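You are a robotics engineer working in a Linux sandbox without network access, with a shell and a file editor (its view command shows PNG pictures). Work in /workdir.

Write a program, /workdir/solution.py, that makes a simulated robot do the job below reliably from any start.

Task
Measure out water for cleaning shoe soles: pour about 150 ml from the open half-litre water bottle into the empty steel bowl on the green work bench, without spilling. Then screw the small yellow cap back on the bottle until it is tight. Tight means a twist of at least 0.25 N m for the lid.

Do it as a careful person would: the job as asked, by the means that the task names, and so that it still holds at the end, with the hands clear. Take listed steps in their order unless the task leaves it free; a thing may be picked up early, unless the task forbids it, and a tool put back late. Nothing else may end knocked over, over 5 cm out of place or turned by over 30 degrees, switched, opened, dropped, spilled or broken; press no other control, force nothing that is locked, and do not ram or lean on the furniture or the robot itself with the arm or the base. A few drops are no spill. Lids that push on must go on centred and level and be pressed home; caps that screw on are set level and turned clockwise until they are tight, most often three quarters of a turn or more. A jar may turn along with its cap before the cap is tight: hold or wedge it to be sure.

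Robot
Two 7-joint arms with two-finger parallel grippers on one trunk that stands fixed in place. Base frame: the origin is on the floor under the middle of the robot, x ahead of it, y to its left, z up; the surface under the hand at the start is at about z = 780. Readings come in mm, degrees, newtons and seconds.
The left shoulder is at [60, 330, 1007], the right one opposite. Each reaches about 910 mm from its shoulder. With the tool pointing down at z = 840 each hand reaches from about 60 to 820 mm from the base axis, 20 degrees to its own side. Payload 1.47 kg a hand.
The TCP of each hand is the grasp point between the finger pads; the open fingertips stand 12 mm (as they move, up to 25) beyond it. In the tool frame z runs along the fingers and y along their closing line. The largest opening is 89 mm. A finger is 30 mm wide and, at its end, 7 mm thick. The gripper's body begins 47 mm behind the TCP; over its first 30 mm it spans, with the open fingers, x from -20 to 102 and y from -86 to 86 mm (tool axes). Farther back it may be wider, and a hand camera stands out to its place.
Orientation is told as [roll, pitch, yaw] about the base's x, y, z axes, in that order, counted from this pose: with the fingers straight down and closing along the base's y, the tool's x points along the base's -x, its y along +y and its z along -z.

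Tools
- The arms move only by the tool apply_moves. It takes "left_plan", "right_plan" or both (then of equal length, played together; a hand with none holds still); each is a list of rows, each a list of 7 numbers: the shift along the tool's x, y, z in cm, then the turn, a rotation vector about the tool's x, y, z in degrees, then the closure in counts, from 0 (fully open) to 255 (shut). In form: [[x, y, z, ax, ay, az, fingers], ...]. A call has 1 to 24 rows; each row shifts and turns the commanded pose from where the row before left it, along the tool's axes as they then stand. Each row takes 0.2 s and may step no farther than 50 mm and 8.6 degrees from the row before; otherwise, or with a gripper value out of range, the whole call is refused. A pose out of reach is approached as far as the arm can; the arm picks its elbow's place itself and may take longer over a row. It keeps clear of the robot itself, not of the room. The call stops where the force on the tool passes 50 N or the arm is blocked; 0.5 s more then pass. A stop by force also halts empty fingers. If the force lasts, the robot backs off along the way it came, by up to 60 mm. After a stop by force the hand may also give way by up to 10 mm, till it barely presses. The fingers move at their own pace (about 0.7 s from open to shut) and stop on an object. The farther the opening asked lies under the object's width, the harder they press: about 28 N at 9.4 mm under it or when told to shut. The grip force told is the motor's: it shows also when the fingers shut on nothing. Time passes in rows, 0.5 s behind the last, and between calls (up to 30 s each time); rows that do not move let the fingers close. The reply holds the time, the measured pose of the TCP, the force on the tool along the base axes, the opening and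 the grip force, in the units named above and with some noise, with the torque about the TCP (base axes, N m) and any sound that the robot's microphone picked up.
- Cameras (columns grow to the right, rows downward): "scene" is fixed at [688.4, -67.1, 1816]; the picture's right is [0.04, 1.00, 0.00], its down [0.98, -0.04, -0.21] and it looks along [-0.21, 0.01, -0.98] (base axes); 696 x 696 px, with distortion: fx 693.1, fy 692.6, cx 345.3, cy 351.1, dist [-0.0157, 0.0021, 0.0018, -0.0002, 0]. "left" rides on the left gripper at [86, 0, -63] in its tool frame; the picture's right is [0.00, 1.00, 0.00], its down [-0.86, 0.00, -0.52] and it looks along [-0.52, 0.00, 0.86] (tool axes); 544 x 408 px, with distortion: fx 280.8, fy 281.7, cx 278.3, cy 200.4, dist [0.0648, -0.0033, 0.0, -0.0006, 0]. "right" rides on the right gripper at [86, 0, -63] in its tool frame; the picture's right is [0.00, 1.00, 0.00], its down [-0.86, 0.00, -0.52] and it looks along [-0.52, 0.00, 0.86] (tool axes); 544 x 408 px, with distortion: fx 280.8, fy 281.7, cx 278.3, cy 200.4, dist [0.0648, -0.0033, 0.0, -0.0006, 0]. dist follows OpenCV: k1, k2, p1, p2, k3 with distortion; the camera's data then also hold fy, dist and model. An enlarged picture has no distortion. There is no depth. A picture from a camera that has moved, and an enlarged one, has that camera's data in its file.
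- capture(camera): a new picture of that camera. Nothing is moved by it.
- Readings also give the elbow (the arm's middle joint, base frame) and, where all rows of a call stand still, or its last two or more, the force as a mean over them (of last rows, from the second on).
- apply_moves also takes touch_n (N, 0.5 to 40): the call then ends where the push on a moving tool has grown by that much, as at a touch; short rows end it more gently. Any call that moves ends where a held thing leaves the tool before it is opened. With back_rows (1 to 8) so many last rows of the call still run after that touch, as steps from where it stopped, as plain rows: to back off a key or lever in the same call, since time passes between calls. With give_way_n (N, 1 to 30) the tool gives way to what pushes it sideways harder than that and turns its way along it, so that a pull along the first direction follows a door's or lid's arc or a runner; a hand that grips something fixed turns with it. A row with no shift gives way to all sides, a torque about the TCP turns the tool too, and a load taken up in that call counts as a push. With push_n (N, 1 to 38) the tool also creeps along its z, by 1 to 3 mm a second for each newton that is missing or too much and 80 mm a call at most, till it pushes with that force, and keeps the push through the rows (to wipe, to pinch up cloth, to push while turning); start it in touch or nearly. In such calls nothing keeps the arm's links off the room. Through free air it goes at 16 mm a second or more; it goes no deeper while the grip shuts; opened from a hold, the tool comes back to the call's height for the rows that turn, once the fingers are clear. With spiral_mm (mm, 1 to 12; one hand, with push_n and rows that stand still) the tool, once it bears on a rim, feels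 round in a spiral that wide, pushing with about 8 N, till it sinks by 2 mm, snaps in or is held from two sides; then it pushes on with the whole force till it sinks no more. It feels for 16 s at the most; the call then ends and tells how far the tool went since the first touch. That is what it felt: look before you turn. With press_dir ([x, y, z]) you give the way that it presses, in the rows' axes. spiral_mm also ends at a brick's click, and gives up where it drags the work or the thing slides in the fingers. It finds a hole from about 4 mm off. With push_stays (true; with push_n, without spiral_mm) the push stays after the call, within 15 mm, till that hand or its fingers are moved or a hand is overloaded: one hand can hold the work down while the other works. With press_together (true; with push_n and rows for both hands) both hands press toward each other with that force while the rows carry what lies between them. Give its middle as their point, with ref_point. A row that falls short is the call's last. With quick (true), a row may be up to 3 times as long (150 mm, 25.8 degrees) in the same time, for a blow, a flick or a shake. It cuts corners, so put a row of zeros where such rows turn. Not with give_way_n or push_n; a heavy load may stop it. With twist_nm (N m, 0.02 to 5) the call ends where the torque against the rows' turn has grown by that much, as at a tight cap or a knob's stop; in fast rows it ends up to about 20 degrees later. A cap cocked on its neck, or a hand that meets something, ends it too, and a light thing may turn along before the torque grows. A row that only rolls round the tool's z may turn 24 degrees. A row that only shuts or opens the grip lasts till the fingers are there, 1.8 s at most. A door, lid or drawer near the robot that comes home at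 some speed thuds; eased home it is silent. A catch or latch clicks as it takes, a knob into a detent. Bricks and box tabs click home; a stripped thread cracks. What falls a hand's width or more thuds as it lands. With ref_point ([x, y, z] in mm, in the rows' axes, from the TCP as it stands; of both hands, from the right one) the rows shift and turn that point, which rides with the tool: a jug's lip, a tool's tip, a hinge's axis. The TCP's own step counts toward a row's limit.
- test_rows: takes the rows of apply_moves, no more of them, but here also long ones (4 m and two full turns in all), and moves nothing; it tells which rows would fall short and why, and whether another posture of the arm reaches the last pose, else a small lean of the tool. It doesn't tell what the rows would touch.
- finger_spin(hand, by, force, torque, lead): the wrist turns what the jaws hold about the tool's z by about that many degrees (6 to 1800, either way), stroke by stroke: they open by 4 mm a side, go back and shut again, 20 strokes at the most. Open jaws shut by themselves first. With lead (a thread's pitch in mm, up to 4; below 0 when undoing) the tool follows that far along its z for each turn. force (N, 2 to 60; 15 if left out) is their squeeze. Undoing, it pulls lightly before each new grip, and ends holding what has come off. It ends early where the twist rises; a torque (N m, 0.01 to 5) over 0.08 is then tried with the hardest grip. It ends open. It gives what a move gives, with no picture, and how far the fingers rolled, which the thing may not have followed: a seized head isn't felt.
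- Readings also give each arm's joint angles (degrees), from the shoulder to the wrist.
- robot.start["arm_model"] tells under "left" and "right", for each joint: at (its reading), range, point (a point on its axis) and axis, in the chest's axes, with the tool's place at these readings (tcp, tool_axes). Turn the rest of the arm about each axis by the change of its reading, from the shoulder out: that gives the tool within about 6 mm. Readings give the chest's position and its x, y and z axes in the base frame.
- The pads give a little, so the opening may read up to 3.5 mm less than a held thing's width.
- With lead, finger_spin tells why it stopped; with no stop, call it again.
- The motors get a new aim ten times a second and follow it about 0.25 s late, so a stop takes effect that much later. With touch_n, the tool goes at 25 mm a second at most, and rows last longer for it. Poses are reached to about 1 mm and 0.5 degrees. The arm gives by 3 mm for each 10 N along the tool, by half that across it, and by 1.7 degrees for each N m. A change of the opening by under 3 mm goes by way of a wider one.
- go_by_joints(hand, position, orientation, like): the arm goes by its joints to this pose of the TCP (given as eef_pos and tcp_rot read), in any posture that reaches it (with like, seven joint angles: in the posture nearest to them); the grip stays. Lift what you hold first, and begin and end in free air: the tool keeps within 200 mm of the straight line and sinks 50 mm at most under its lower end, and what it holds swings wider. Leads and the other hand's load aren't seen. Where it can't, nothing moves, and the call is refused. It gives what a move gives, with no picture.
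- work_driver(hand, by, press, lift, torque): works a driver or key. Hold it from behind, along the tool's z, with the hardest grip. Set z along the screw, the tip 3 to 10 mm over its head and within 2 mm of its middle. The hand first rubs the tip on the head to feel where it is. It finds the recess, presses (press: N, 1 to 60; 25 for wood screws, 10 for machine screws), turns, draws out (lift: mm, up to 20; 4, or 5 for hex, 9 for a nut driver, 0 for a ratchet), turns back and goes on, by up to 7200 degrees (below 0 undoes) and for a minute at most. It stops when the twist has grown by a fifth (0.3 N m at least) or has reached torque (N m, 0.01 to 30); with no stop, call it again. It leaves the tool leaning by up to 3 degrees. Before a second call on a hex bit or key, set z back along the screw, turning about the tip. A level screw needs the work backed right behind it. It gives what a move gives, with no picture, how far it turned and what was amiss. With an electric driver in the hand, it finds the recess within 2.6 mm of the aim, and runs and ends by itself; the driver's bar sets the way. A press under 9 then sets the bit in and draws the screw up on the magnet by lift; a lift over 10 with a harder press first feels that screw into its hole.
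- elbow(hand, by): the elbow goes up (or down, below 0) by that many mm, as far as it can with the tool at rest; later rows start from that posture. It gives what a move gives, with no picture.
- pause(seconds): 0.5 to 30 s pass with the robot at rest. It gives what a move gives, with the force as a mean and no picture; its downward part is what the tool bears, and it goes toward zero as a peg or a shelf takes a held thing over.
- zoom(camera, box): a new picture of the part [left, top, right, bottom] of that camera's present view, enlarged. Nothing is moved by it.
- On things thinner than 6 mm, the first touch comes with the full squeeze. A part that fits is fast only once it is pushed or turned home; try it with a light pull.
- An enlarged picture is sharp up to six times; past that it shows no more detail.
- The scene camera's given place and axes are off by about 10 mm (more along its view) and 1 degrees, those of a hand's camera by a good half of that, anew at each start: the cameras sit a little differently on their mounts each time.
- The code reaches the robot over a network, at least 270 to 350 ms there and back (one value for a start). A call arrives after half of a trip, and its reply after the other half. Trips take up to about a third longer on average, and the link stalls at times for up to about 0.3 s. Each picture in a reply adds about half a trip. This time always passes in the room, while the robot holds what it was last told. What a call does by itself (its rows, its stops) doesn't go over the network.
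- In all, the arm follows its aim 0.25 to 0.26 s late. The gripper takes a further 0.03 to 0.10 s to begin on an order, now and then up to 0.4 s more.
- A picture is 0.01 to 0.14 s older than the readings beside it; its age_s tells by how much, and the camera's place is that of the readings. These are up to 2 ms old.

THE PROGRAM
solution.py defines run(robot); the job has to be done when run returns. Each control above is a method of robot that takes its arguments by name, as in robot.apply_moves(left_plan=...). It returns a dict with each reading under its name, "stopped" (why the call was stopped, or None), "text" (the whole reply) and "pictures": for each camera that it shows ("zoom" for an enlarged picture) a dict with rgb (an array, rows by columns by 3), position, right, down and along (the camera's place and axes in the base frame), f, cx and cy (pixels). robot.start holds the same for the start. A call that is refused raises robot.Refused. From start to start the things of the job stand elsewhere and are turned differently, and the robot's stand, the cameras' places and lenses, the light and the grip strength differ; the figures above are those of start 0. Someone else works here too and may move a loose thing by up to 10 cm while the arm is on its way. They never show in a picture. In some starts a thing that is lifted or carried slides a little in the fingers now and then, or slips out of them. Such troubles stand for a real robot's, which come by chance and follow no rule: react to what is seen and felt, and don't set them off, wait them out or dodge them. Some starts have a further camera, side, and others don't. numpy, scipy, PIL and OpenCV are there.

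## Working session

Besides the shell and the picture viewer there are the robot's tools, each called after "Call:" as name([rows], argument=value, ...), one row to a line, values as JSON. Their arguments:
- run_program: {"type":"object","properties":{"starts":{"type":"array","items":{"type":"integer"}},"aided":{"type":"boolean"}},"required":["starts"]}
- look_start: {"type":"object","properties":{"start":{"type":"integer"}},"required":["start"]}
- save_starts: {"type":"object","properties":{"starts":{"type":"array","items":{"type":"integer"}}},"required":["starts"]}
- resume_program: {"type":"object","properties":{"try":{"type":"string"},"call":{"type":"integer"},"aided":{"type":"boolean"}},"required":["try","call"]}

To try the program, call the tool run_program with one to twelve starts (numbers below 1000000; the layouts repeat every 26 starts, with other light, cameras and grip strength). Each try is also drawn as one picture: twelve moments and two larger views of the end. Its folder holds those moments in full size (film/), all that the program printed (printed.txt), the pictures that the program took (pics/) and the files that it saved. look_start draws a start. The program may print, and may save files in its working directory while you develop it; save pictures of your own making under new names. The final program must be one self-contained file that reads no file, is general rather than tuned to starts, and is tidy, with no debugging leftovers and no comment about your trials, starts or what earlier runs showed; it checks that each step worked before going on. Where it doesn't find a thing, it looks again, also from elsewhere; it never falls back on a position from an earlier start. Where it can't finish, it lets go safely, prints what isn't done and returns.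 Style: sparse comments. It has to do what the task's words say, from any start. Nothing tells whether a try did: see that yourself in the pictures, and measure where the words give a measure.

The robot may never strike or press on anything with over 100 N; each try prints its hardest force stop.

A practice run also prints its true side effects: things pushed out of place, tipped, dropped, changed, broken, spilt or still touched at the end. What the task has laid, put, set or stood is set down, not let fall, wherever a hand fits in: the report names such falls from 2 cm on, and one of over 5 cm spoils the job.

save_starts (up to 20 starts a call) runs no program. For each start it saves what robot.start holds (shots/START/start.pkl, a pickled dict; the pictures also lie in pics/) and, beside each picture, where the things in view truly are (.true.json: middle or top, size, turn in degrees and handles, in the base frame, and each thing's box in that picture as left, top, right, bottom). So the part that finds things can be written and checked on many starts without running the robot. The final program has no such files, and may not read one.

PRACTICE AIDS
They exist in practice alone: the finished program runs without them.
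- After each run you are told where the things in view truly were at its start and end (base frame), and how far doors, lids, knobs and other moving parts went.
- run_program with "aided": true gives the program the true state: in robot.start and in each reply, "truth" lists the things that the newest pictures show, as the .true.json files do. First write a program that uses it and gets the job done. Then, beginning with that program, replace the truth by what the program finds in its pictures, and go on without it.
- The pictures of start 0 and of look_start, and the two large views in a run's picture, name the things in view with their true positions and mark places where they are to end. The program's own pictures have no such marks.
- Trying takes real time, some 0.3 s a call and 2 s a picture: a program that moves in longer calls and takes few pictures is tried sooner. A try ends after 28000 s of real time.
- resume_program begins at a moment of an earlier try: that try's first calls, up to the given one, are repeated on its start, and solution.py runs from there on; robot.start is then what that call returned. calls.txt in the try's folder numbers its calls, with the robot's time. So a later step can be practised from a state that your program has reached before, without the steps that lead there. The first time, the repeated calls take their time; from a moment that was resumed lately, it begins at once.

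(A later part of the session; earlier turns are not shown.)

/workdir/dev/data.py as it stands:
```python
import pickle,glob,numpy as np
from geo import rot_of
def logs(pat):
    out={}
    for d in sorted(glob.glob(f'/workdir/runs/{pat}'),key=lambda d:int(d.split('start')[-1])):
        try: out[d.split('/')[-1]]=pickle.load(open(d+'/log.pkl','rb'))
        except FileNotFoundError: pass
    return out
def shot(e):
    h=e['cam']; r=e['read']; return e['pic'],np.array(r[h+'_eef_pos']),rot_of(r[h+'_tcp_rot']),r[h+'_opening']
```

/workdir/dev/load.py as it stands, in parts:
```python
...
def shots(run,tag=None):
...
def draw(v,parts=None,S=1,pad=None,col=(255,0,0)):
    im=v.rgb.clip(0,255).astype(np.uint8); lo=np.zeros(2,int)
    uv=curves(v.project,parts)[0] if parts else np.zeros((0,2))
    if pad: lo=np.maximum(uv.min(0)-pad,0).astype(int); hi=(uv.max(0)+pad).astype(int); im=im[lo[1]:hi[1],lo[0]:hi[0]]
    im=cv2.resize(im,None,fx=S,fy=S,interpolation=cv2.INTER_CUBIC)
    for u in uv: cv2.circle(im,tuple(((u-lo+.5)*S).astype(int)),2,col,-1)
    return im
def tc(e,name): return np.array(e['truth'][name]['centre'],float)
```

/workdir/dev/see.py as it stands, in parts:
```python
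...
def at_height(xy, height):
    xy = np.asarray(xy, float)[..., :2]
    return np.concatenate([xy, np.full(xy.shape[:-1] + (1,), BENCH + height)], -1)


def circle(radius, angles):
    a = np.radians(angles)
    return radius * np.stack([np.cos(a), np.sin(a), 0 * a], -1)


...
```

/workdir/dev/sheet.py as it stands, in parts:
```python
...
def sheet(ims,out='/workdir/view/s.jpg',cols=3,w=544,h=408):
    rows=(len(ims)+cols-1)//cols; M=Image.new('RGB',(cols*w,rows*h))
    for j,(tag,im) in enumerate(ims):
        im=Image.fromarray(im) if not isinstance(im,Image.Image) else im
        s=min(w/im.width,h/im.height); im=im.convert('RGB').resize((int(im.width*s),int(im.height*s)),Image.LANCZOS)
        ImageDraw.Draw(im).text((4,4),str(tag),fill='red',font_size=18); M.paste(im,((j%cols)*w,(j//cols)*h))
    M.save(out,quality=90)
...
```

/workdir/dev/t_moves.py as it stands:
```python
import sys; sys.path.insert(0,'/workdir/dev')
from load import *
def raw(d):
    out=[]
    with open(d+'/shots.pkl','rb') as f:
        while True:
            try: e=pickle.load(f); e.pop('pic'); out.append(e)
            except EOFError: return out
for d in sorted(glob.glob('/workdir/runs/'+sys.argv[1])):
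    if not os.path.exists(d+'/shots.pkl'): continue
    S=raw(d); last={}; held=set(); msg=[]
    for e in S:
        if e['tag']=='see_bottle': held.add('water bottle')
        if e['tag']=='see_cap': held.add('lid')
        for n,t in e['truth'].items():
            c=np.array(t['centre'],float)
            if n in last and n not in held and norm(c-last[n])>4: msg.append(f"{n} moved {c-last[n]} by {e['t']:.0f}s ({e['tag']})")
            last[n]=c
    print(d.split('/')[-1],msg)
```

Call:
run_program(starts=[52,53,54,55,56,57,58,59,60,61,62,63], aided=true)

```text
start 52: the program ran to its end; ended at 172 s after 95 calls; force stops 0; side effects: none; picture: runs/016_start52/film.png
truly, at the start (base frame, mm): water bottle middle [715.0, -131.0, 886.0], turned 179.0 degrees; steel water bowl middle [362.0, 180.0, 813.0], turned 24.0 degrees; right small cupboard door middle [824.0, -19.0, 1002.0], turned to 0.0 degrees (shut 0.0, open 112.0); lid middle [420.0, -180.0, 786.0], turned -90.0 degrees; left small cupboard door middle [824.0, 259.0, 1002.0], turned to 0.0 degrees (shut 0.0, open 112.0)
truly, at the end (base frame, mm): water bottle middle [492.0, 22.0, 886.0], turned 169.0 degrees; steel water bowl middle [356.0, 193.0, 813.0], turned 12.0 degrees; lid middle [492.0, 22.0, 990.0], turned 16.0 degrees; sole brush middle [646.0, -280.0, 797.0], turned -70.0 degrees; right small cupboard door middle [824.0, -19.0, 1002.0], turned to 0.0 degrees (shut 0.0, open 112.0)
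truly, parts that move: right small cupboard door turns from 0 (shut) to 112 (open) degrees: 0 at the start, 0 to 0 on the way, 0 at the end; left small cupboard door turns from 0 (shut) to 112 (open) degrees: 0 at the start, 0 to 0 on the way, 0 at the end
The cap is screwed down tight.
While letting go: the left arm can't get where it should.

start 53: the program ran to its end; ended at 149 s after 88 calls; force stops 0; side effects: none; picture: runs/016_start53/film.png
truly, at the start (base frame, mm): water bottle middle [747.0, -64.0, 886.0], turned -141.0 degrees; steel water bowl middle [882.0, 200.0, 813.0], turned -45.0 degrees
truly, at the end (base frame, mm): water bottle middle [699.0, -36.0, 886.0], turned -155.0 degrees; steel water bowl middle [882.0, 200.0, 813.0], turned -45.0 degrees; lid middle [645.0, -186.0, 786.0], turned -87.0 degrees; sole brush middle [850.0, -278.0, 797.0], turned -70.0 degrees; right bench drawer middle [706.0, -37.0, 662.0], slid to 0.0 (shut 0.0, open 330.0)
truly, parts that move: right bench drawer slides from 0 (shut) to 330 (open) mm: 0 at the start, 0 to 0 on the way, 0 at the end; right small cupboard door turns from 0 (shut) to 112 (open) degrees: 0 at the start, 0 to 0 on the way, 0 at the end; left small cupboard door turns from 0 (shut) to 112 (open) degrees: 0 at the start, 0 to 0 on the way, 0 at the end; middle bench drawer slides from 0 (shut) to 330 (open) mm: 0 at the start, 0 to 0 on the way, 0 at the end
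Not done: screwing the cap on, because the left arm can't get where it should.

start 54: the program ran to its end; ended at 163 s after 78 calls; force stops 0; side effects: none; picture: runs/016_start54/film.png
truly, at the start (base frame, mm): water bottle middle [846.0, 141.0, 886.0], turned 156.0 degrees; steel water bowl middle [893.0, 307.0, 813.0], turned 67.0 degrees
truly, at the end (base frame, mm): water bottle middle [671.0, -174.0, 886.0], turned 135.0 degrees; steel water bowl middle [893.0, 307.0, 813.0], turned 67.0 degrees; lid middle [671.0, -174.0, 990.0], turned 1.0 degrees; right bench drawer middle [756.0, -37.0, 662.0], slid to 0.0 (shut 0.0, open 330.0); sole brush middle [900.0, -54.0, 797.0], turned -70.0 degrees
truly, parts that move: right bench drawer slides from 0 (shut) to 330 (open) mm: 0 at the start, 0 to 0 on the way, 0 at the end; middle bench drawer slides from 0 (shut) to 330 (open) mm: 0 at the start, 0 to 0 on the way, 0 at the end; right small cupboard door turns from 0 (shut) to 112 (open) degrees: 0 at the start, 0 to 0 on the way, 0 at the end; left small cupboard door turns from 0 (shut) to 112 (open) degrees: 0 at the start, 0 to 0 on the way, 0 at the end
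The cap is screwed down tight.

start 55: the program ran to its end; ended at 172 s after 80 calls; force stops 0; side effects: none; picture: runs/016_start55/film.png
truly, at the start (base frame, mm): water bottle middle [672.0, 14.0, 886.0], turned 158.0 degrees; steel water bowl middle [772.0, 251.0, 813.0], turned -71.0 degrees
truly, at the end (base frame, mm): water bottle middle [668.0, -155.0, 886.0], turned 140.0 degrees; steel water bowl middle [772.0, 251.0, 813.0], turned -71.0 degrees; lid middle [668.0, -155.0, 990.0], turned -2.0 degrees; sole brush middle [764.0, -280.0, 797.0], turned -70.0 degrees; right bench drawer middle [756.0, -87.0, 662.0], slid to 0.0 (shut 0.0, open 330.0)
truly, parts that move: right bench drawer slides from 0 (shut) to 330 (open) mm: 0 at the start, 0 to 0 on the way, 0 at the end; right small cupboard door turns from 0 (shut) to 112 (open) degrees: 0 at the start, 0 to 0 on the way, 0 at the end; middle bench drawer slides from 0 (shut) to 330 (open) mm: 0 at the start, 0 to 0 on the way, 0 at the end; left small cupboard door turns from 0 (shut) to 112 (open) degrees: 0 at the start, 0 to 0 on the way, 0 at the end
The cap is screwed down tight.

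start 56: the program ran to its end; ended at 172 s after 81 calls; force stops 0; side effects: none; picture: runs/016_start56/film.png
truly, at the start (base frame, mm): water bottle middle [823.0, 54.0, 886.0], turned 76.0 degrees; steel water bowl middle [605.0, 208.0, 813.0], turned 9.0 degrees
truly, at the end (base frame, mm): water bottle middle [618.0, -153.0, 886.0], turned 52.0 degrees; steel water bowl middle [605.0, 208.0, 813.0], turned 9.0 degrees; lid middle [618.0, -153.0, 990.0], turned -2.0 degrees; sole brush middle [722.0, -230.0, 797.0], turned -70.0 degrees
truly, parts that move: right bench drawer slides from 0 (shut) to 330 (open) mm: 0 at the start, 0 to 0 on the way, 0 at the end; right small cupboard door turns from 0 (shut) to 112 (open) degrees: 0 at the start, 0 to 0 on the way, 0 at the end; left small cupboard door turns from 0 (shut) to 112 (open) degrees: 0 at the start, 0 to 0 on the way, 0 at the end; middle bench drawer slides from 0 (shut) to 330 (open) mm: 0 at the start, 0 to 0 on the way, 0 at the end
The cap is screwed down tight.

start 57: the program ran to its end; ended at 383 s after 160 calls; force stops 0; side effects: none; picture: runs/016_start57/film.png
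truly, at the start (base frame, mm): water bottle middle [901.0, 124.0, 886.0], turned -45.0 degrees; steel water bowl middle [790.0, 297.0, 813.0], turned 99.0 degrees
truly, at the end (base frame, mm): water bottle middle [624.0, -154.0, 886.0], turned -76.0 degrees; steel water bowl middle [790.0, 297.0, 813.0], turned 99.0 degrees; lid middle [574.0, 0.0, 786.0], turned 59.0 degrees; right bench drawer middle [706.0, -137.0, 662.0], slid to 0.0 (shut 0.0, open 330.0)
truly, parts that move: left small cupboard door turns from 0 (shut) to 112 (open) degrees: 0 at the start, 0 to 0 on the way, 0 at the end; middle bench drawer slides from 0 (shut) to 330 (open) mm: 0 at the start, 0 to 0 on the way, 0 at the end; right bench drawer slides from 0 (shut) to 330 (open) mm: 0 at the start, 0 to 0 on the way, 0 at the end; right small cupboard door turns from 0 (shut) to 112 (open) degrees: 0 at the start, 0 to 0 on the way, 0 at the end
the right hand lost its hold
Not done: screwing the cap on, because the cap won't go on.

start 58: the program ran to its end; ended at 160 s after 68 calls; force stops 0; side effects: none; picture: runs/016_start58/film.png
truly, at the start (base frame, mm): water bottle middle [626.0, -310.0, 886.0], turned -110.0 degrees; steel water bowl middle [643.0, 136.0, 813.0], turned 169.0 degrees
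truly, at the end (base frame, mm): water bottle middle [590.0, 20.0, 886.0], turned -95.0 degrees; steel water bowl middle [643.0, 136.0, 813.0], turned 169.0 degrees; lid middle [590.0, 20.0, 990.0], turned 12.0 degrees; right bench drawer middle [706.0, -87.0, 662.0], slid to 0.0 (shut 0.0, open 330.0)
truly, parts that move: right bench drawer slides from 0 (shut) to 330 (open) mm: 0 at the start, 0 to 0 on the way, 0 at the end; right small cupboard door turns from 0 (shut) to 112 (open) degrees: 0 at the start, 0 to 0 on the way, 0 at the end
The cap is screwed down tight.

start 59: the program ran to its end; ended at 198 s after 98 calls; force stops 0; side effects: none; picture: runs/016_start59/film.png
truly, at the start (base frame, mm): water bottle middle [818.0, -110.0, 886.0], turned -38.0 degrees; steel water bowl middle [735.0, 160.0, 813.0], turned -136.0 degrees
truly, at the end (base frame, mm): water bottle middle [625.0, -154.0, 886.0], turned -46.0 degrees; steel water bowl middle [735.0, 160.0, 813.0], turned -136.0 degrees; lid middle [625.0, -154.0, 990.0], turned 9.0 degrees; right bench drawer middle [706.0, -137.0, 662.0], slid to 0.0 (shut 0.0, open 330.0)
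truly, parts that move: right bench drawer slides from 0 (shut) to 330 (open) mm: 0 at the start, 0 to 0 on the way, 0 at the end; right small cupboard door turns from 0 (shut) to 112 (open) degrees: 0 at the start, 0 to 0 on the way, 0 at the end; left small cupboard door turns from 0 (shut) to 112 (open) degrees: 0 at the start, 0 to 0 on the way, 0 at the end; middle bench drawer slides from 0 (shut) to 330 (open) mm: 0 at the start, 0 to 0 on the way, 0 at the end
The cap is screwed down tight.

start 60: the program ran to its end; ended at 190 s after 89 calls; force stops 0; side effects: none; picture: runs/016_start60/film.png
truly, at the start (base frame, mm): water bottle middle [701.0, -60.0, 886.0], turned -79.0 degrees; steel water bowl middle [707.0, 271.0, 813.0], turned 56.0 degrees
truly, at the end (base frame, mm): water bottle middle [664.0, -146.0, 886.0], turned -73.0 degrees; steel water bowl middle [707.0, 271.0, 813.0], turned 56.0 degrees; lid middle [664.0, -146.0, 990.0], turned 12.0 degrees; right bench drawer middle [756.0, -87.0, 662.0], slid to 0.0 (shut 0.0, open 330.0); sole brush middle [800.0, -280.0, 797.0], turned -70.0 degrees
truly, parts that move: right bench drawer slides from 0 (shut) to 330 (open) mm: 0 at the start, 0 to 0 on the way, 0 at the end; right small cupboard door turns from 0 (shut) to 112 (open) degrees: 0 at the start, 0 to 0 on the way, 0 at the end; middle bench drawer slides from 0 (shut) to 330 (open) mm: 0 at the start, 0 to 0 on the way, 0 at the end
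The cap is screwed down tight.

start 61: the program ran to its end; ended at 178 s after 84 calls; force stops 0; side effects: none; picture: runs/016_start61/film.png
truly, at the start (base frame, mm): water bottle middle [858.0, 50.0, 886.0], turned -83.0 degrees; steel water bowl middle [743.0, 485.0, 813.0], turned 170.0 degrees
truly, at the end (base frame, mm): water bottle middle [674.0, -142.0, 886.0], turned -103.0 degrees; steel water bowl middle [743.0, 485.0, 813.0], turned 170.0 degrees; lid middle [674.0, -142.0, 990.0], turned 4.0 degrees; right bench drawer middle [756.0, -87.0, 662.0], slid to 0.0 (shut 0.0, open 330.0)
truly, parts that move: right bench drawer slides from 0 (shut) to 330 (open) mm: 0 at the start, 0 to 0 on the way, 0 at the end; right small cupboard door turns from 0 (shut) to 112 (open) degrees: 0 at the start, 0 to 0 on the way, 0 at the end; left small cupboard door turns from 0 (shut) to 112 (open) degrees: 0 at the start, 0 to 0 on the way, 0 at the end; middle bench drawer slides from 0 (shut) to 330 (open) mm: 0 at the start, 0 to 0 on the way, 0 at the end
The cap is screwed down tight.

start 62: the program ran to its end; ended at 99 s after 91 calls; force stops 0; side effects: none; picture: runs/016_start62/film.png
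truly, at the start (base frame, mm): water bottle middle [786.0, 237.0, 886.0], turned -29.0 degrees; steel water bowl middle [689.0, 498.0, 813.0], turned -129.0 degrees
truly, at the end (base frame, mm): water bottle middle [676.0, 337.0, 886.0], turned -25.0 degrees; steel water bowl middle [689.0, 498.0, 813.0], turned -129.0 degrees; middle bench drawer middle [756.0, 470.0, 662.0], slid to 0.0 (shut 0.0, open 330.0)
truly, parts that move: middle bench drawer slides from 0 (shut) to 330 (open) mm: 0 at the start, 0 to 0 on the way, 0 at the end; right bench drawer slides from 0 (shut) to 330 (open) mm: 0 at the start, 0 to 0 on the way, 0 at the end; left small cupboard door turns from 0 (shut) to 112 (open) degrees: 0 at the start, 0 to 0 on the way, 0 at the end; right small cupboard door turns from 0 (shut) to 112 (open) degrees: 0 at the start, 0 to 0 on the way, 0 at the end
the right hand lost its hold
Not done: screwing the cap on, because the cap is out of reach.

start 63: the program ran to its end; ended at 167 s after 81 calls; force stops 0; side effects: none; picture: runs/016_start63/film.png
truly, at the start (base frame, mm): water bottle middle [809.0, -50.0, 886.0], turned -109.0 degrees; steel water bowl middle [726.0, 232.0, 813.0], turned 120.0 degrees
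truly, at the end (base frame, mm): water bottle middle [695.0, -214.0, 886.0], turned -135.0 degrees; steel water bowl middle [726.0, 232.0, 813.0], turned 120.0 degrees; lid middle [695.0, -214.0, 990.0], turned -7.0 degrees; sole brush middle [832.0, -330.0, 797.0], turned -70.0 degrees; right bench drawer middle [806.0, -137.0, 662.0], slid to 0.0 (shut 0.0, open 330.0)
truly, parts that move: right bench drawer slides from 0 (shut) to 330 (open) mm: 0 at the start, 0 to 0 on the way, 0 at the end; right small cupboard door turns from 0 (shut) to 112 (open) degrees: 0 at the start, 0 to 0 on the way, 0 at the end; middle bench drawer slides from 0 (shut) to 330 (open) mm: 0 at the start, 0 to 0 on the way, 0 at the end
The cap is screwed down tight.
```

```bash
cd /workdir && python3 dev/sum.py '016*' && python3 dev/t_moves.py '016*' | grep -v '\[\]'
```

```text
52 L0 cal0.79 cal0.78 st(h110,x50) c13 slid41@56 slid41@61 OFFr@64 c13 slid42@66 slid48@74 seat6.9 spin255/0.4 spin1/0.4 gap0.95 OFFl@171 OFFl@172
53 L1 st(h110,x90) c13 c13 c13 slid16@74 slid16@89 OFFl@106 OFFl@108 c13 slid21@110 OFFl@113 slid21@114 F@108 F@109 F@110
54 L2 st(h110,x90) c13 bowlNone@29 c13 c13 seat6.9 spin266/0.4 spin2/0.4 gap0.72
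55 L3 st(h110,x90) c13 c13 c13 seat7.3 spin266/0.4 spin1/0.4 gap0.47
56 L4 st(h110,x90) c13 c55 c55 seat7.2 spin265/0.4 spin2/0.4 gap0.54
57 L5 st(h110,x90) c13 bowlNone@35 c13 OFFr@84 c26 c13 slid17@139 slid17@143 seat-1.2 spiral-0.9 seat0.2 spiral0.2 seat-0.7 spiral-0.7 seat-2.3 spiral-2.1 seat-0.8 spiral-0.6 seat-2.0 spiral-1.5 seat-0.6 spiral-0.5 {'heard': 'thud'}@84
58 L6 st(h110,x90) c26 c79 slid22@55 slid24@59 neckNone@99 seat6.8 spin266/0.4 spin2/0.4 gap0.39
59 L7 st(h110,x90) c13 c13 capNone@64 c13 c13 seat6.7 spin265/0.4 spin2/0.4 gap0.52
60 L8 st(h110,x90) c13 slid17@34 slid13@54 c13 c13 seat6.7 spin265/0.4 spin2/0.4 gap0.57
61 L9 st(h110,x90) c13 bowlNone@40 c13 c13 seat6.9 spin266/0.4 spin2/0.4 gap0.57
62 L10 st(h110,x90) c13 bowlNone@30 c13 OFFr@75 {'heard': 'thud'}@75
63 L11 st(h110,x90) c13 c13 c13 seat6.2 spin265/0.4 spin2/0.4 gap0.82
016_start53 ['lid moved [-170. -269.  328.] by 74s (see_bottle)']
016_start54 ['lid moved [-220. -269.  323.] by 75s (see_bottle)']
016_start55 ['lid moved [-221. -220.  324.] by 86s (see_bottle)']
016_start56 ['lid moved [-171. -270.  324.] by 88s (see_bottle)']
016_start57 ['lid moved [-74. 163.   0.] by 90s (watch)', 'lid moved [ -93. -332.  324.] by 135s (see_bottle)']
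016_start58 ['lid moved [5. 4. 0.] by 43s (see_bottle)']
016_start59 ['lid moved [-170. -169.  323.] by 117s (see_bottle)']
016_start60 ['lid moved [-220. -219.  328.] by 103s (see_bottle)']
016_start61 ['lid moved [-221. -220.  324.] by 87s (see_bottle)']
016_start62 ['lid moved [188. 195.   0.] by 79s (watch)']
016_start63 ['lid moved [-273. -170.  322.] by 81s (see_bottle)']
```

```bash
cd /workdir
for s in 57 62; do echo == $s; awk -v a=$([ $s = 57 ] && echo 74 || echo 66) '$1>=a && $1<=a+17' runs/016_start$s/trace.txt | cut -c1-150; done; echo == 53; awk '$1>=70 && $1<=116' runs/016_start53/dbg.txt | cut -c1-230;  awk '$1>=98 && $1<=114' runs/016_start53/trace.txt | cut -c1-150
```

```text
== 57
74 apply r L [620 -22 878] [0.9 0.8 3.4] 58.8 R [ 671 -231  842] [0.6 0.9 0. ] 56.0 
74      [('bottle', [623.0, -24.0, 886.0], 0), ('lid', [670.0, -230.0, 786.0], 0)]
77 apply r L [620 -22 878] [0.  0.4 2.9] 58.8 R [ 672 -230  807] [ 0.6 -0.2  0.2] 56.0 
77      [('bottle', [623.0, -24.0, 886.0], 0), ('lid', [670.0, -230.0, 786.0], 0)]
79 apply r L [620 -22 878] [ 0.1 -0.2  3.7] 58.8 R [ 672 -230  807] [-0.7  0.   0. ] 31.2 
80 apply r L [620 -22 878] [0.8 0.3 4. ] 58.8 R [ 671 -230  823] [-0.6  0.2  0.2] 31.2 
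84 apply r L [620 -22 878] [ 0.6 -0.9  1.7] 58.8 R [ 654 -232 1080] [0.  0.7 0.4] 0.3 {'heard': 'thud'}
87 go_by  L [620 -22 878] [ 0.8 -0.1 -0.2] 58.8 R [ 540 -280 1300] [-0.1 -0.1 -1. ] 0.3 
90 apply r L [620 -22 878] [-1.9 -0.6  0. ] 58.8 R [ 570 -240 1300] [ 0.3 -0.2 -0.5] 0.3 
90      [('bottle', [623.0, -24.0, 886.0], 0), ('lid', [596.0, -67.0, 786.0], 180)]
== 62
67 apply r L [670 336 878] [ 0.4  0.2 -0.5] 60.5 R [ 720 -131  806] [0.3 0.3 0.2] 56.1 
67      [('bottle', [676.0, 337.0, 886.0], 0), ('lid', [720.0, -130.0, 786.0], 0)]
69 apply r L [670 336 878] [-0.3 -0.3  0.1] 60.5 R [ 720 -131  806] [ 0.   0.  -0.1] 31.0 
70 apply r L [670 336 878] [ 0.1 -0.3  0. ] 60.5 R [ 719 -131  822] [0.1 0.4 0. ] 31.0 
75 apply r L [670 336 878] [ 0.1 -0.2  0.1] 60.5 R [ 635 -158 1090] [ 0.1  0.9 -0.2] 0.0 {'heard': 'thud'}
77 go_by  L [670 336 878] [ 0.1 -0.8 -0.2] 60.5 R [ 540 -280 1300] [-0.6  0.4 -1.2] 0.0 
79 apply r L [670 336 878] [-0.9 -0.9 -0.4] 60.5 R [ 570 -241 1300] [-0.7 -0.2  0.8] 0.0 
79      [('bottle', [676.0, 337.0, 886.0], 0), ('lid', [908.0, 65.0, 786.0], 180)]
81 go_by  L [670 336 878] [-0.8 -0.7 -0.7] 60.5 R [ 500 -400 1130] [-0.4  0.   0.2] 0.0 
81      [('bottle', [676.0, 337.0, 886.0], 0), ('lid', [908.0, 65.0, 786.0], 180)]
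81      [('bottle', [676.0, 337.0, 886.0], 0), ('lid', [908.0, 65.0, 786.0], 180)]
81      [('bottle', [676.0, 337.0, 886.0], 0), ('lid', [908.0, 65.0, 786.0], 180)]
81      [('bottle', [676.0, 337.0, 886.0], 0), ('lid', [908.0, 65.0, 786.0], 180)]
81      [('bottle', [676.0, 337.0, 886.0], 0), ('lid', [908.0, 65.0, 786.0], 180)]
81      [('bottle', [676.0, 337.0, 886.0], 0), ('lid', [908.0, 65.0, 786.0], 180)]
81      [('bottle', [676.0, 337.0, 886.0], 0), ('lid', [908.0, 65.0, 786.0], 180)]
81      [('bottle', [676.0, 337.0, 886.0], 0), ('lid', [908.0, 65.0, 786.0], 180)]
81      [('bottle', [676.0, 337.0, 886.0], 0), ('lid', [908.0, 65.0, 786.0], 180)]
81      [('bottle', [676.0, 337.0, 886.0], 0), ('lid', [908.0, 65.0, 786.0], 180)]
81      [('bottle', [676.0, 337.0, 886.0], 0), ('lid', [908.0, 65.0, 786.0], 180)]
81      [('bottle', [676.0, 337.0, 886.0], 0), ('lid', [908.0, 65.0, 786.0], 180)]
81      [('bottle', [676.0, 337.0, 886.0], 0), ('lid', [908.0, 65.0, 786.0], 180)]
81      [('bottle', [676.0, 337.0, 886.0], 0), ('lid', [908.0, 65.0, 786.0], 180)]
81      [('bottle', [676.0, 337.0, 886.0], 0), ('lid', [908.0, 65.0, 786.0], 180)]
81      [('bottle', [676.0, 337.0, 886.0], 0), ('lid', [908.0, 65.0, 786.0], 180)]
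81      [('bottle', [676.0, 337.0, 886.0], 0), ('lid', [908.0, 65.0, 786.0], 180)]
81      [('bottle', [676.0, 337.0, 886.0], 0), ('lid', [908.0, 65.0, 786.0], 180)]
81      [('bottle', [676.0, 337.0, 886.0], 0), ('lid', [908.0, 65.0, 786.0], 180)]
81      [('bottle', [676.0, 337.0, 886.0], 0), ('lid', [908.0, 65.0, 786.0], 180)]
81      [('bottle', [676.0, 337.0, 886.0], 0), ('lid', [908.0, 65.0, 786.0], 180)]
81      [('bottle', [676.0, 337.0, 886.0], 0), ('lid', [908.0, 65.0, 786.0], 180)]
81      [('bottle', [676.0, 337.0, 886.0], 0), ('lid', [908.0, 65.0, 786.0], 180)]
81      [('bottle', [676.0, 337.0, 886.0], 0), ('lid', [908.0, 65.0, 786.0], 180)]
81      [('bottle', [676.0, 337.0, 886.0], 0), ('lid', [908.0, 65.0, 786.0], 180)]
81      [('bottle', [676.0, 337.0, 886.0], 0), ('lid', [908.0, 65.0, 786.0], 180)]
81      [('bottle', [676.0, 337.0, 886.0], 0), ('lid', [908.0, 65.0, 786.0], 180)]
81      [('bottle', [676.0, 337.0, 886.0], 0), ('lid', [908.0, 65.0, 786.0], 180)]
81      [('bottle', [676.0, 337.0, 886.0], 0), ('lid', [908.0, 65.0, 786.0], 180)]
81      [('bottle', [676.0, 337.0, 886.0], 0), ('lid', [908.0, 65.0, 786.0], 180)]
81      [('bottle', [676.0, 337.0, 886.0], 0), ('lid', [908.0, 65.0, 786.0], 180)]
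81      [('bottle', [676.0, 337.0, 886.0], 0), ('lid', [908.0, 65.0, 786.0], 180)]
81      [('bottle', [676.0, 337.0, 886.0], 0), ('lid', [908.0, 65.0, 786.0], 180)]
81      [('bottle', [676.0, 337.0, 886.0], 0), ('lid', [908.0, 65.0, 786.0], 180)]
81      [('bottle', [676.0, 337.0, 886.0], 0), ('lid', [908.0, 65.0, 786.0], 180)]
== 53
72 carry [766.2  80.5 877. ] [ 618. -152.] 13.0 
74 see_bottle True [14.3 -0.2  7.1] [14.6  0.   6.6] [-2.5  0.1 -0.4] 0.58 0 [0.87]
82 set_down 0.33 [-1.9  0.6] 
85 close_in 4 [-1.8  0.5] [0.56]
89 see_bottle True [12.5 -0.3 10. ] [13.  0.  9.] [-2.7  0.3  0.6] 0.59 0 [0.86]
95 set_down 0.43 [-1.9  0.1] 
98 close_in 4 [ 0.6 -0.3] [0.82]
103 see_bottle True [ 1.7 -0.2  0.8] [1.7 0.1 1. ] [-1.7  0.4 -0.1] 0.0 0 [0.81]
106 off left [0.9 2.4 6.4] {} 
108 off left [1.9 0.3 6.1] {} 
109 carry [694.  -35.5 896.1] [694. -36.] 13.0 
110 see_bottle True [19.6  0.2  7.9] [18.2  0.5 11. ] [-3.1  1.  -0.7] 0.72 1 [0.86]
113 off left [ -4.3  -2.3 -13.1] {} 
114 see_bottle True [19.7  0.2  7.9] [18.3  0.5 10.9] [-2.6  0.5 -0.4] 0.0 1 [0.89]
98 apply l L [757  82 878] [-0.4  0.1 -0.6] 88.9 R [ 501 -399 1130] [-0.6 -0.9  0.2] 31.1 
98      [('bottle', [762.0, 80.0, 886.0], 0), ('lid', [500.0, -399.0, 1114.0], 0)]
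100 apply l L [761  80 878] [ 0.5 -0.5  0. ] 88.9 R [ 501 -399 1130] [-0.1  0.1 -0.3] 31.1 
102 apply l L [761  80 879] [-1.3 -0.7  0.2] 60.3 R [ 501 -399 1130] [ 0.5 -0.7 -0.8] 31.1 
103 apply l L [761  80 891] [ 0.5  0.  -4.2] 60.3 R [ 501 -399 1130] [-0.5 -0.6  0.7] 31.1 
103      [('bottle', [763.0, 79.0, 899.0], 0), ('lid', [500.0, -399.0, 1114.0], 0)]
106 apply l L [693 -33 898] [-0.4  2.8  4.8] 59.2 R [ 501 -399 1130] [ 0.4  0.1 -0.5] 31.1 
108 apply l L [694 -35 898] [-1.9  5.9 10.4] 59.2 R [ 500 -399 1130] [ 1.1  0.3 -1.2] 31.1 
109 go_by  L [694 -36 898] [-1.3  4.7 10.7] 59.2 R [ 500 -400 1130] [ 0.4  1.3 -0.4] 31.1 
110 apply l L [695 -36 898] [-3.1  7.  16.3] 59.2 R [ 500 -400 1130] [-0.1 -0.4  0.1] 31.1 
110      [('bottle', [697.0, -36.0, 887.0], 1), ('lid', [499.0, -400.0, 1114.0], 0)]
113 apply l L [690 -39 898] [0.1 1.4 0.1] 58.9 R [ 500 -400 1130] [-0.1 -0.4 -1. ] 31.1 
114 apply l L [694 -35 909] [ 0.5  0.7 -4.9] 58.9 R [ 500 -400 1130] [ 0.9  0.  -0.3] 31.1 
114      [('bottle', [697.0, -36.0, 899.0], 1), ('lid', [500.0, -400.0, 1114.0], 0)]
```

```bash
cd /workdir && echo == 52; awk '$1>=30 && $1<=82 || $1>165' runs/016_start52/dbg.txt | cut -c1-200; cat > /tmp/a.py <<'E'
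import sys; sys.path.insert(0,'/workdir/dev')
from load import *; from sheet import sheet
from PIL import Image
ims=[]
for r,t in (('016_start54',29),('016_start57',35),('016_start61',40),('016_start62',30),('016_start59',64),('016_start58',99)):
    e=min(shots(r),key=lambda e:abs(e['t']-t)+(e['tag']=='see_bottle')); ims.append((f"{r[4:]} {e['tag']} {e['t']:.0f}",e['v'].rgb.clip(0,255).astype(np.uint8)))
for f in sorted(glob.glob('runs/016_start52/film/*'))[3:6]+[sorted(glob.glob('runs/016_start53/film/*'))[8]]+glob.glob('runs/016_start5[68]/map*'): ims.append((f[9:16]+f[-10:],Image.open(f)))
sheet(ims,cols=4,w=420,h=340)
E
python3 /tmp/a.py
```

```text
== 52
33 close_in 200 [-1.6  0.9] [0.65]
35 close_in 110 [-1.5  0.7] [0.79]
37 close_in 55 [-0.6  0.4] [0.85]
40 close_in 2 [-0.7  0.5] [0.81]
42 stance [340.2  40.3 890. ] 93.13 43.13 95.0 11.67 
42 carry [ 716.1 -131.3  877. ] [340.2  40.3] 13.0 
52 see_bottle True [-5.6  0.2 -0.4] [-7.4  0.6  3.6] [-0.3  0.6 23.8] 1.66 0 [0.53]
56 see_bottle True [ 3.9  0.1 17.1] [ 34.1   0.4 -22.4] [-0.9  0.2 -0.3] 27.49 31 [0.69]
61 see_bottle True [ 1.5  0.  18.8] [ 33.9   0.4 -22.5] [-0.3 -0.2 -0.5] 0.87 5 [0.59]
61 bowl [-3.   3.5] [0.78]
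64 off right [-1.9  0.4 -2.2] {'right hand out of reach, approached as f': 'row 4 (row 4: the arm is stretched; short by 2.0 mm and 3.0 degrees)'} 
64 carry [341.9  42.9 890. ] [490.  24.] 13.0 [1.0]
66 see_bottle True [ 1.6 -0.1 18.5] [ 34.6   0.2 -23.3] [-0.2 -0.4 -0.7] 0.0 4 [0.57]
74 see_bottle True [ 3.1 -0.1 16.4] [ 38.8   0.3 -27.6] [-2.9  1.4  0.5] 1.31 3 [0.67]
80 set_down 1.52 [-3.1  0.9] 
171 off left [ 71.1 -34.4 -36.4] {'left hand out of reach, approached as fa': "row 7 (row 7: the arm would meet the robot's body; short by 12.0 mm and 0.0 degrees)"} 
172 off left [ 70.4 -34.4 -36.4] {'left hand out of reach, approached as fa': "row 1 (row 1: the arm would meet the robot's body; short by 6.0 mm and 0.0 degrees)"} 
```

View /workdir/view/s.jpg

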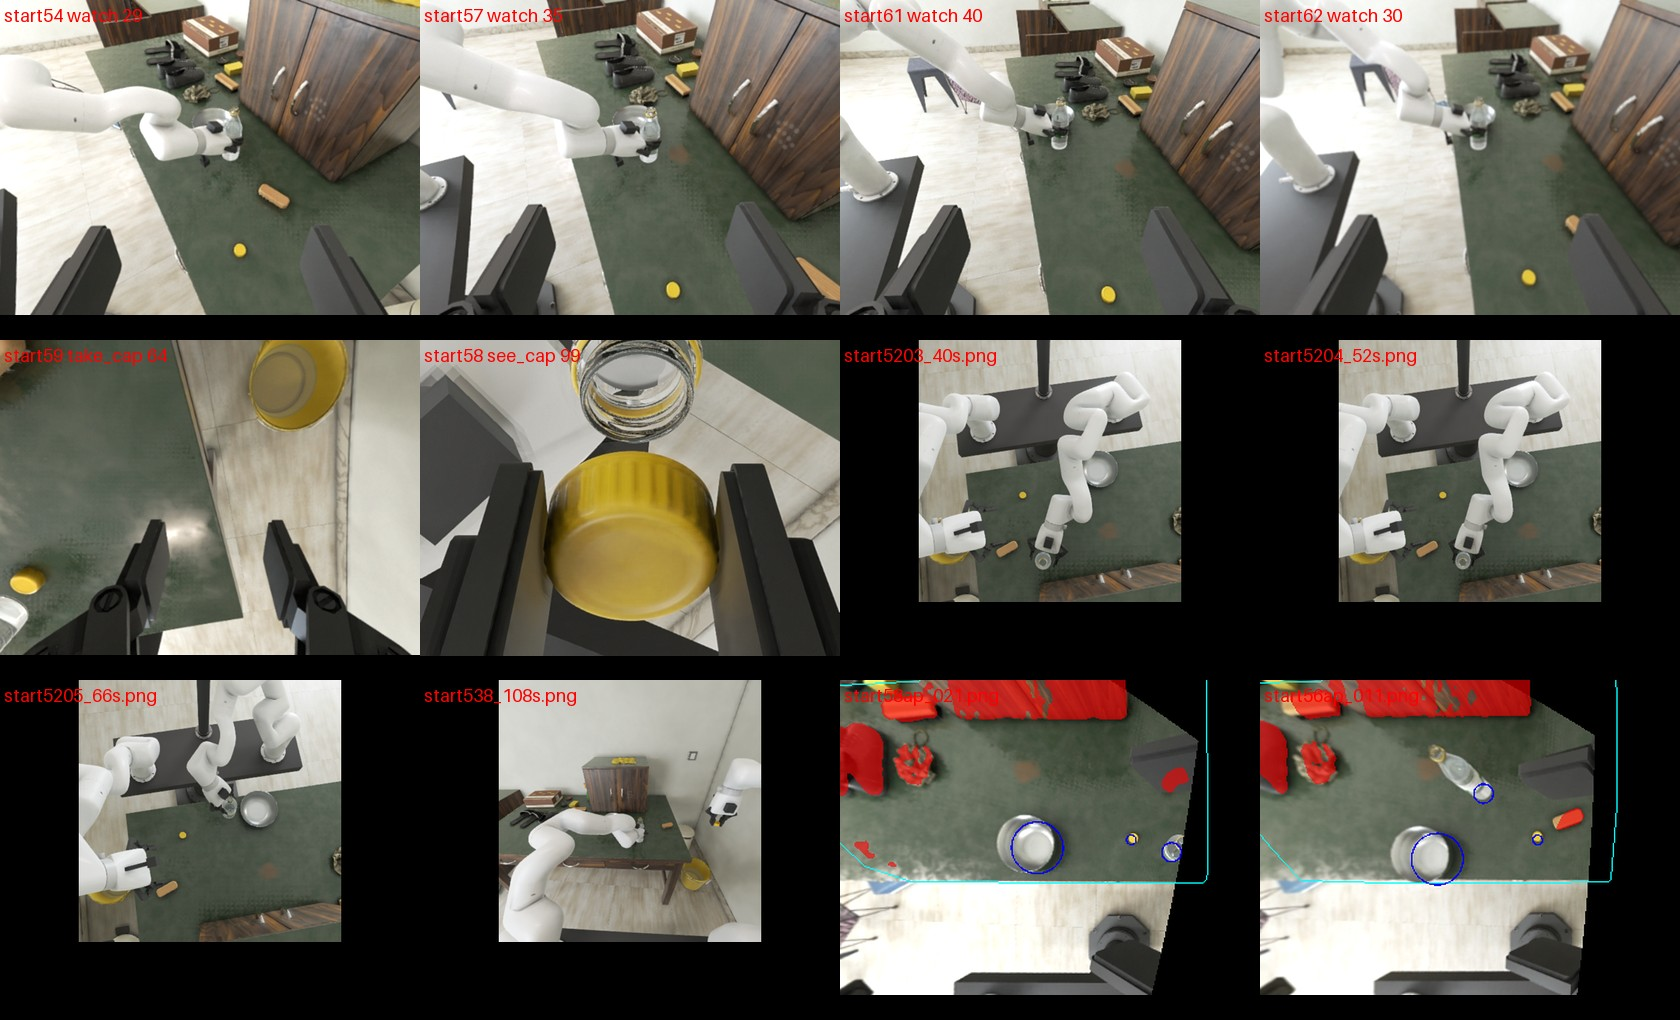

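```bash
cd /workdir
awk '$1>=55 && $1<=66' runs/016_start59/trace.txt | grep -v "^[0-9]*      " | cut -c1-130; grep -E " cap |survey|carry" runs/016_start59/dbg.txt | cut -c1-100; grep -E "carry" runs/016_start5[68]/dbg.txt | cut -c1-100; cat > /tmp/a.py <<'E'
import sys; sys.path.insert(0,'/workdir/dev')
from load import *; from sheet import sheet
ims=[]
for r in ('016_start57','016_start55','016_start62'):
    S=shots(r,'take_cap')
    for e in S[-3:] if r!='016_start62' else []:
        v=e['v']; c=tc(e,'lid'); ims.append((f"{r[4:]} {e['truth']['lid']['tilt']}",draw(v,[(at_height(c,6)+circle(.1,np.arange(3)*90),c)],S=3,pad=55)))
e=[e for e in shots('016_start57','see_cap')][0]; ims.append(('held',e['v'].rgb.clip(0,255).astype(np.uint8)))
e=[e for e in shots('016_start62','watch')][-1]; v=e['v']; c=tc(e,'lid'); ims.append(('62 far',draw(v,[(at_height(c,6)+circle(.1,np.arange(3)*90),c)],S=3,pad=55)))
sheet(ims,cols=4,w=300,h=280)
E
python3 /tmp/a.py
```

```text
55 apply l L [ 624 -166  878] [-0.2 -0.2 -0.9] 59.1 R [ 570 -240 1300] [ 0.1 -0.3 -0.5] 88.8 
58 go_by  L [ 624 -166  878] [0.7 0.1 0. ] 59.1 R [ 500 -400 1131] [-0.2 -0.6 -0.9] 88.8 
61 apply r L [ 624 -166  878] [-0.9 -0.1  0. ] 59.1 R [ 644 -465 1092] [-0.2 -0.1 -0.6] 56.3 
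64 apply r L [ 624 -166  878] [-0.8 -0.1  0.2] 59.1 R [ 753 -490  917] [-0.3 -0.6  0.2] 56.3 
65 apply r L [ 624 -166  878] [-0.4  0.5  0.4] 59.1 R [ 752 -490  918] [-0.6  0.5  1.3] 56.3 
5 survey [ 1.7 -1.6] [ 1.7 -1.1] [ 671.1 -231.4] [0.17, 0.86, 0.91, 0.9, 1.0, 1.0, 0.87, 0.93, 0.89,
25 carry [ 819.8 -110.4  877. ] [725.8  19.4] 13.0 
36 carry [724.   18.8 890.6] [ 622. -164.] 13.0 [0.68, 0.7]
64 cap 110 6 None 
74 carry [ 628.1 -167.6  877. ] [622. -20.] 13.0 [0.85]
100 cap 110 0 [ 0.4 -1.2] [0.95]
102 cap 35 0 [ 0.4 -0.7] [0.98]
105 cap 0 0 [ 0.3 -0.8] [0.95]
116 carry [626.4 -22.1 877. ] [ 622. -152.] 13.0 
runs/016_start56/dbg.txt:25 carry [824.7  54.1 877. ] [594.   67.1] 13.0 
runs/016_start56/dbg.txt:41 carry [593.3  68.1 892.5] [742.  76.] 55.0 [0.66, 0.5, 1.0]
runs/016_start56/dbg.txt:85 carry [745.5  78.  877. ] [ 618. -152.] 55.0 
runs/016_start58/dbg.txt:36 carry [ 627.7 -310.7  877. ] [619.2   1.5] 26.0 
runs/016_start58/dbg.txt:51 carry [618.    2.4 897.3] [586.  20.] 79.0 [0.89]
```

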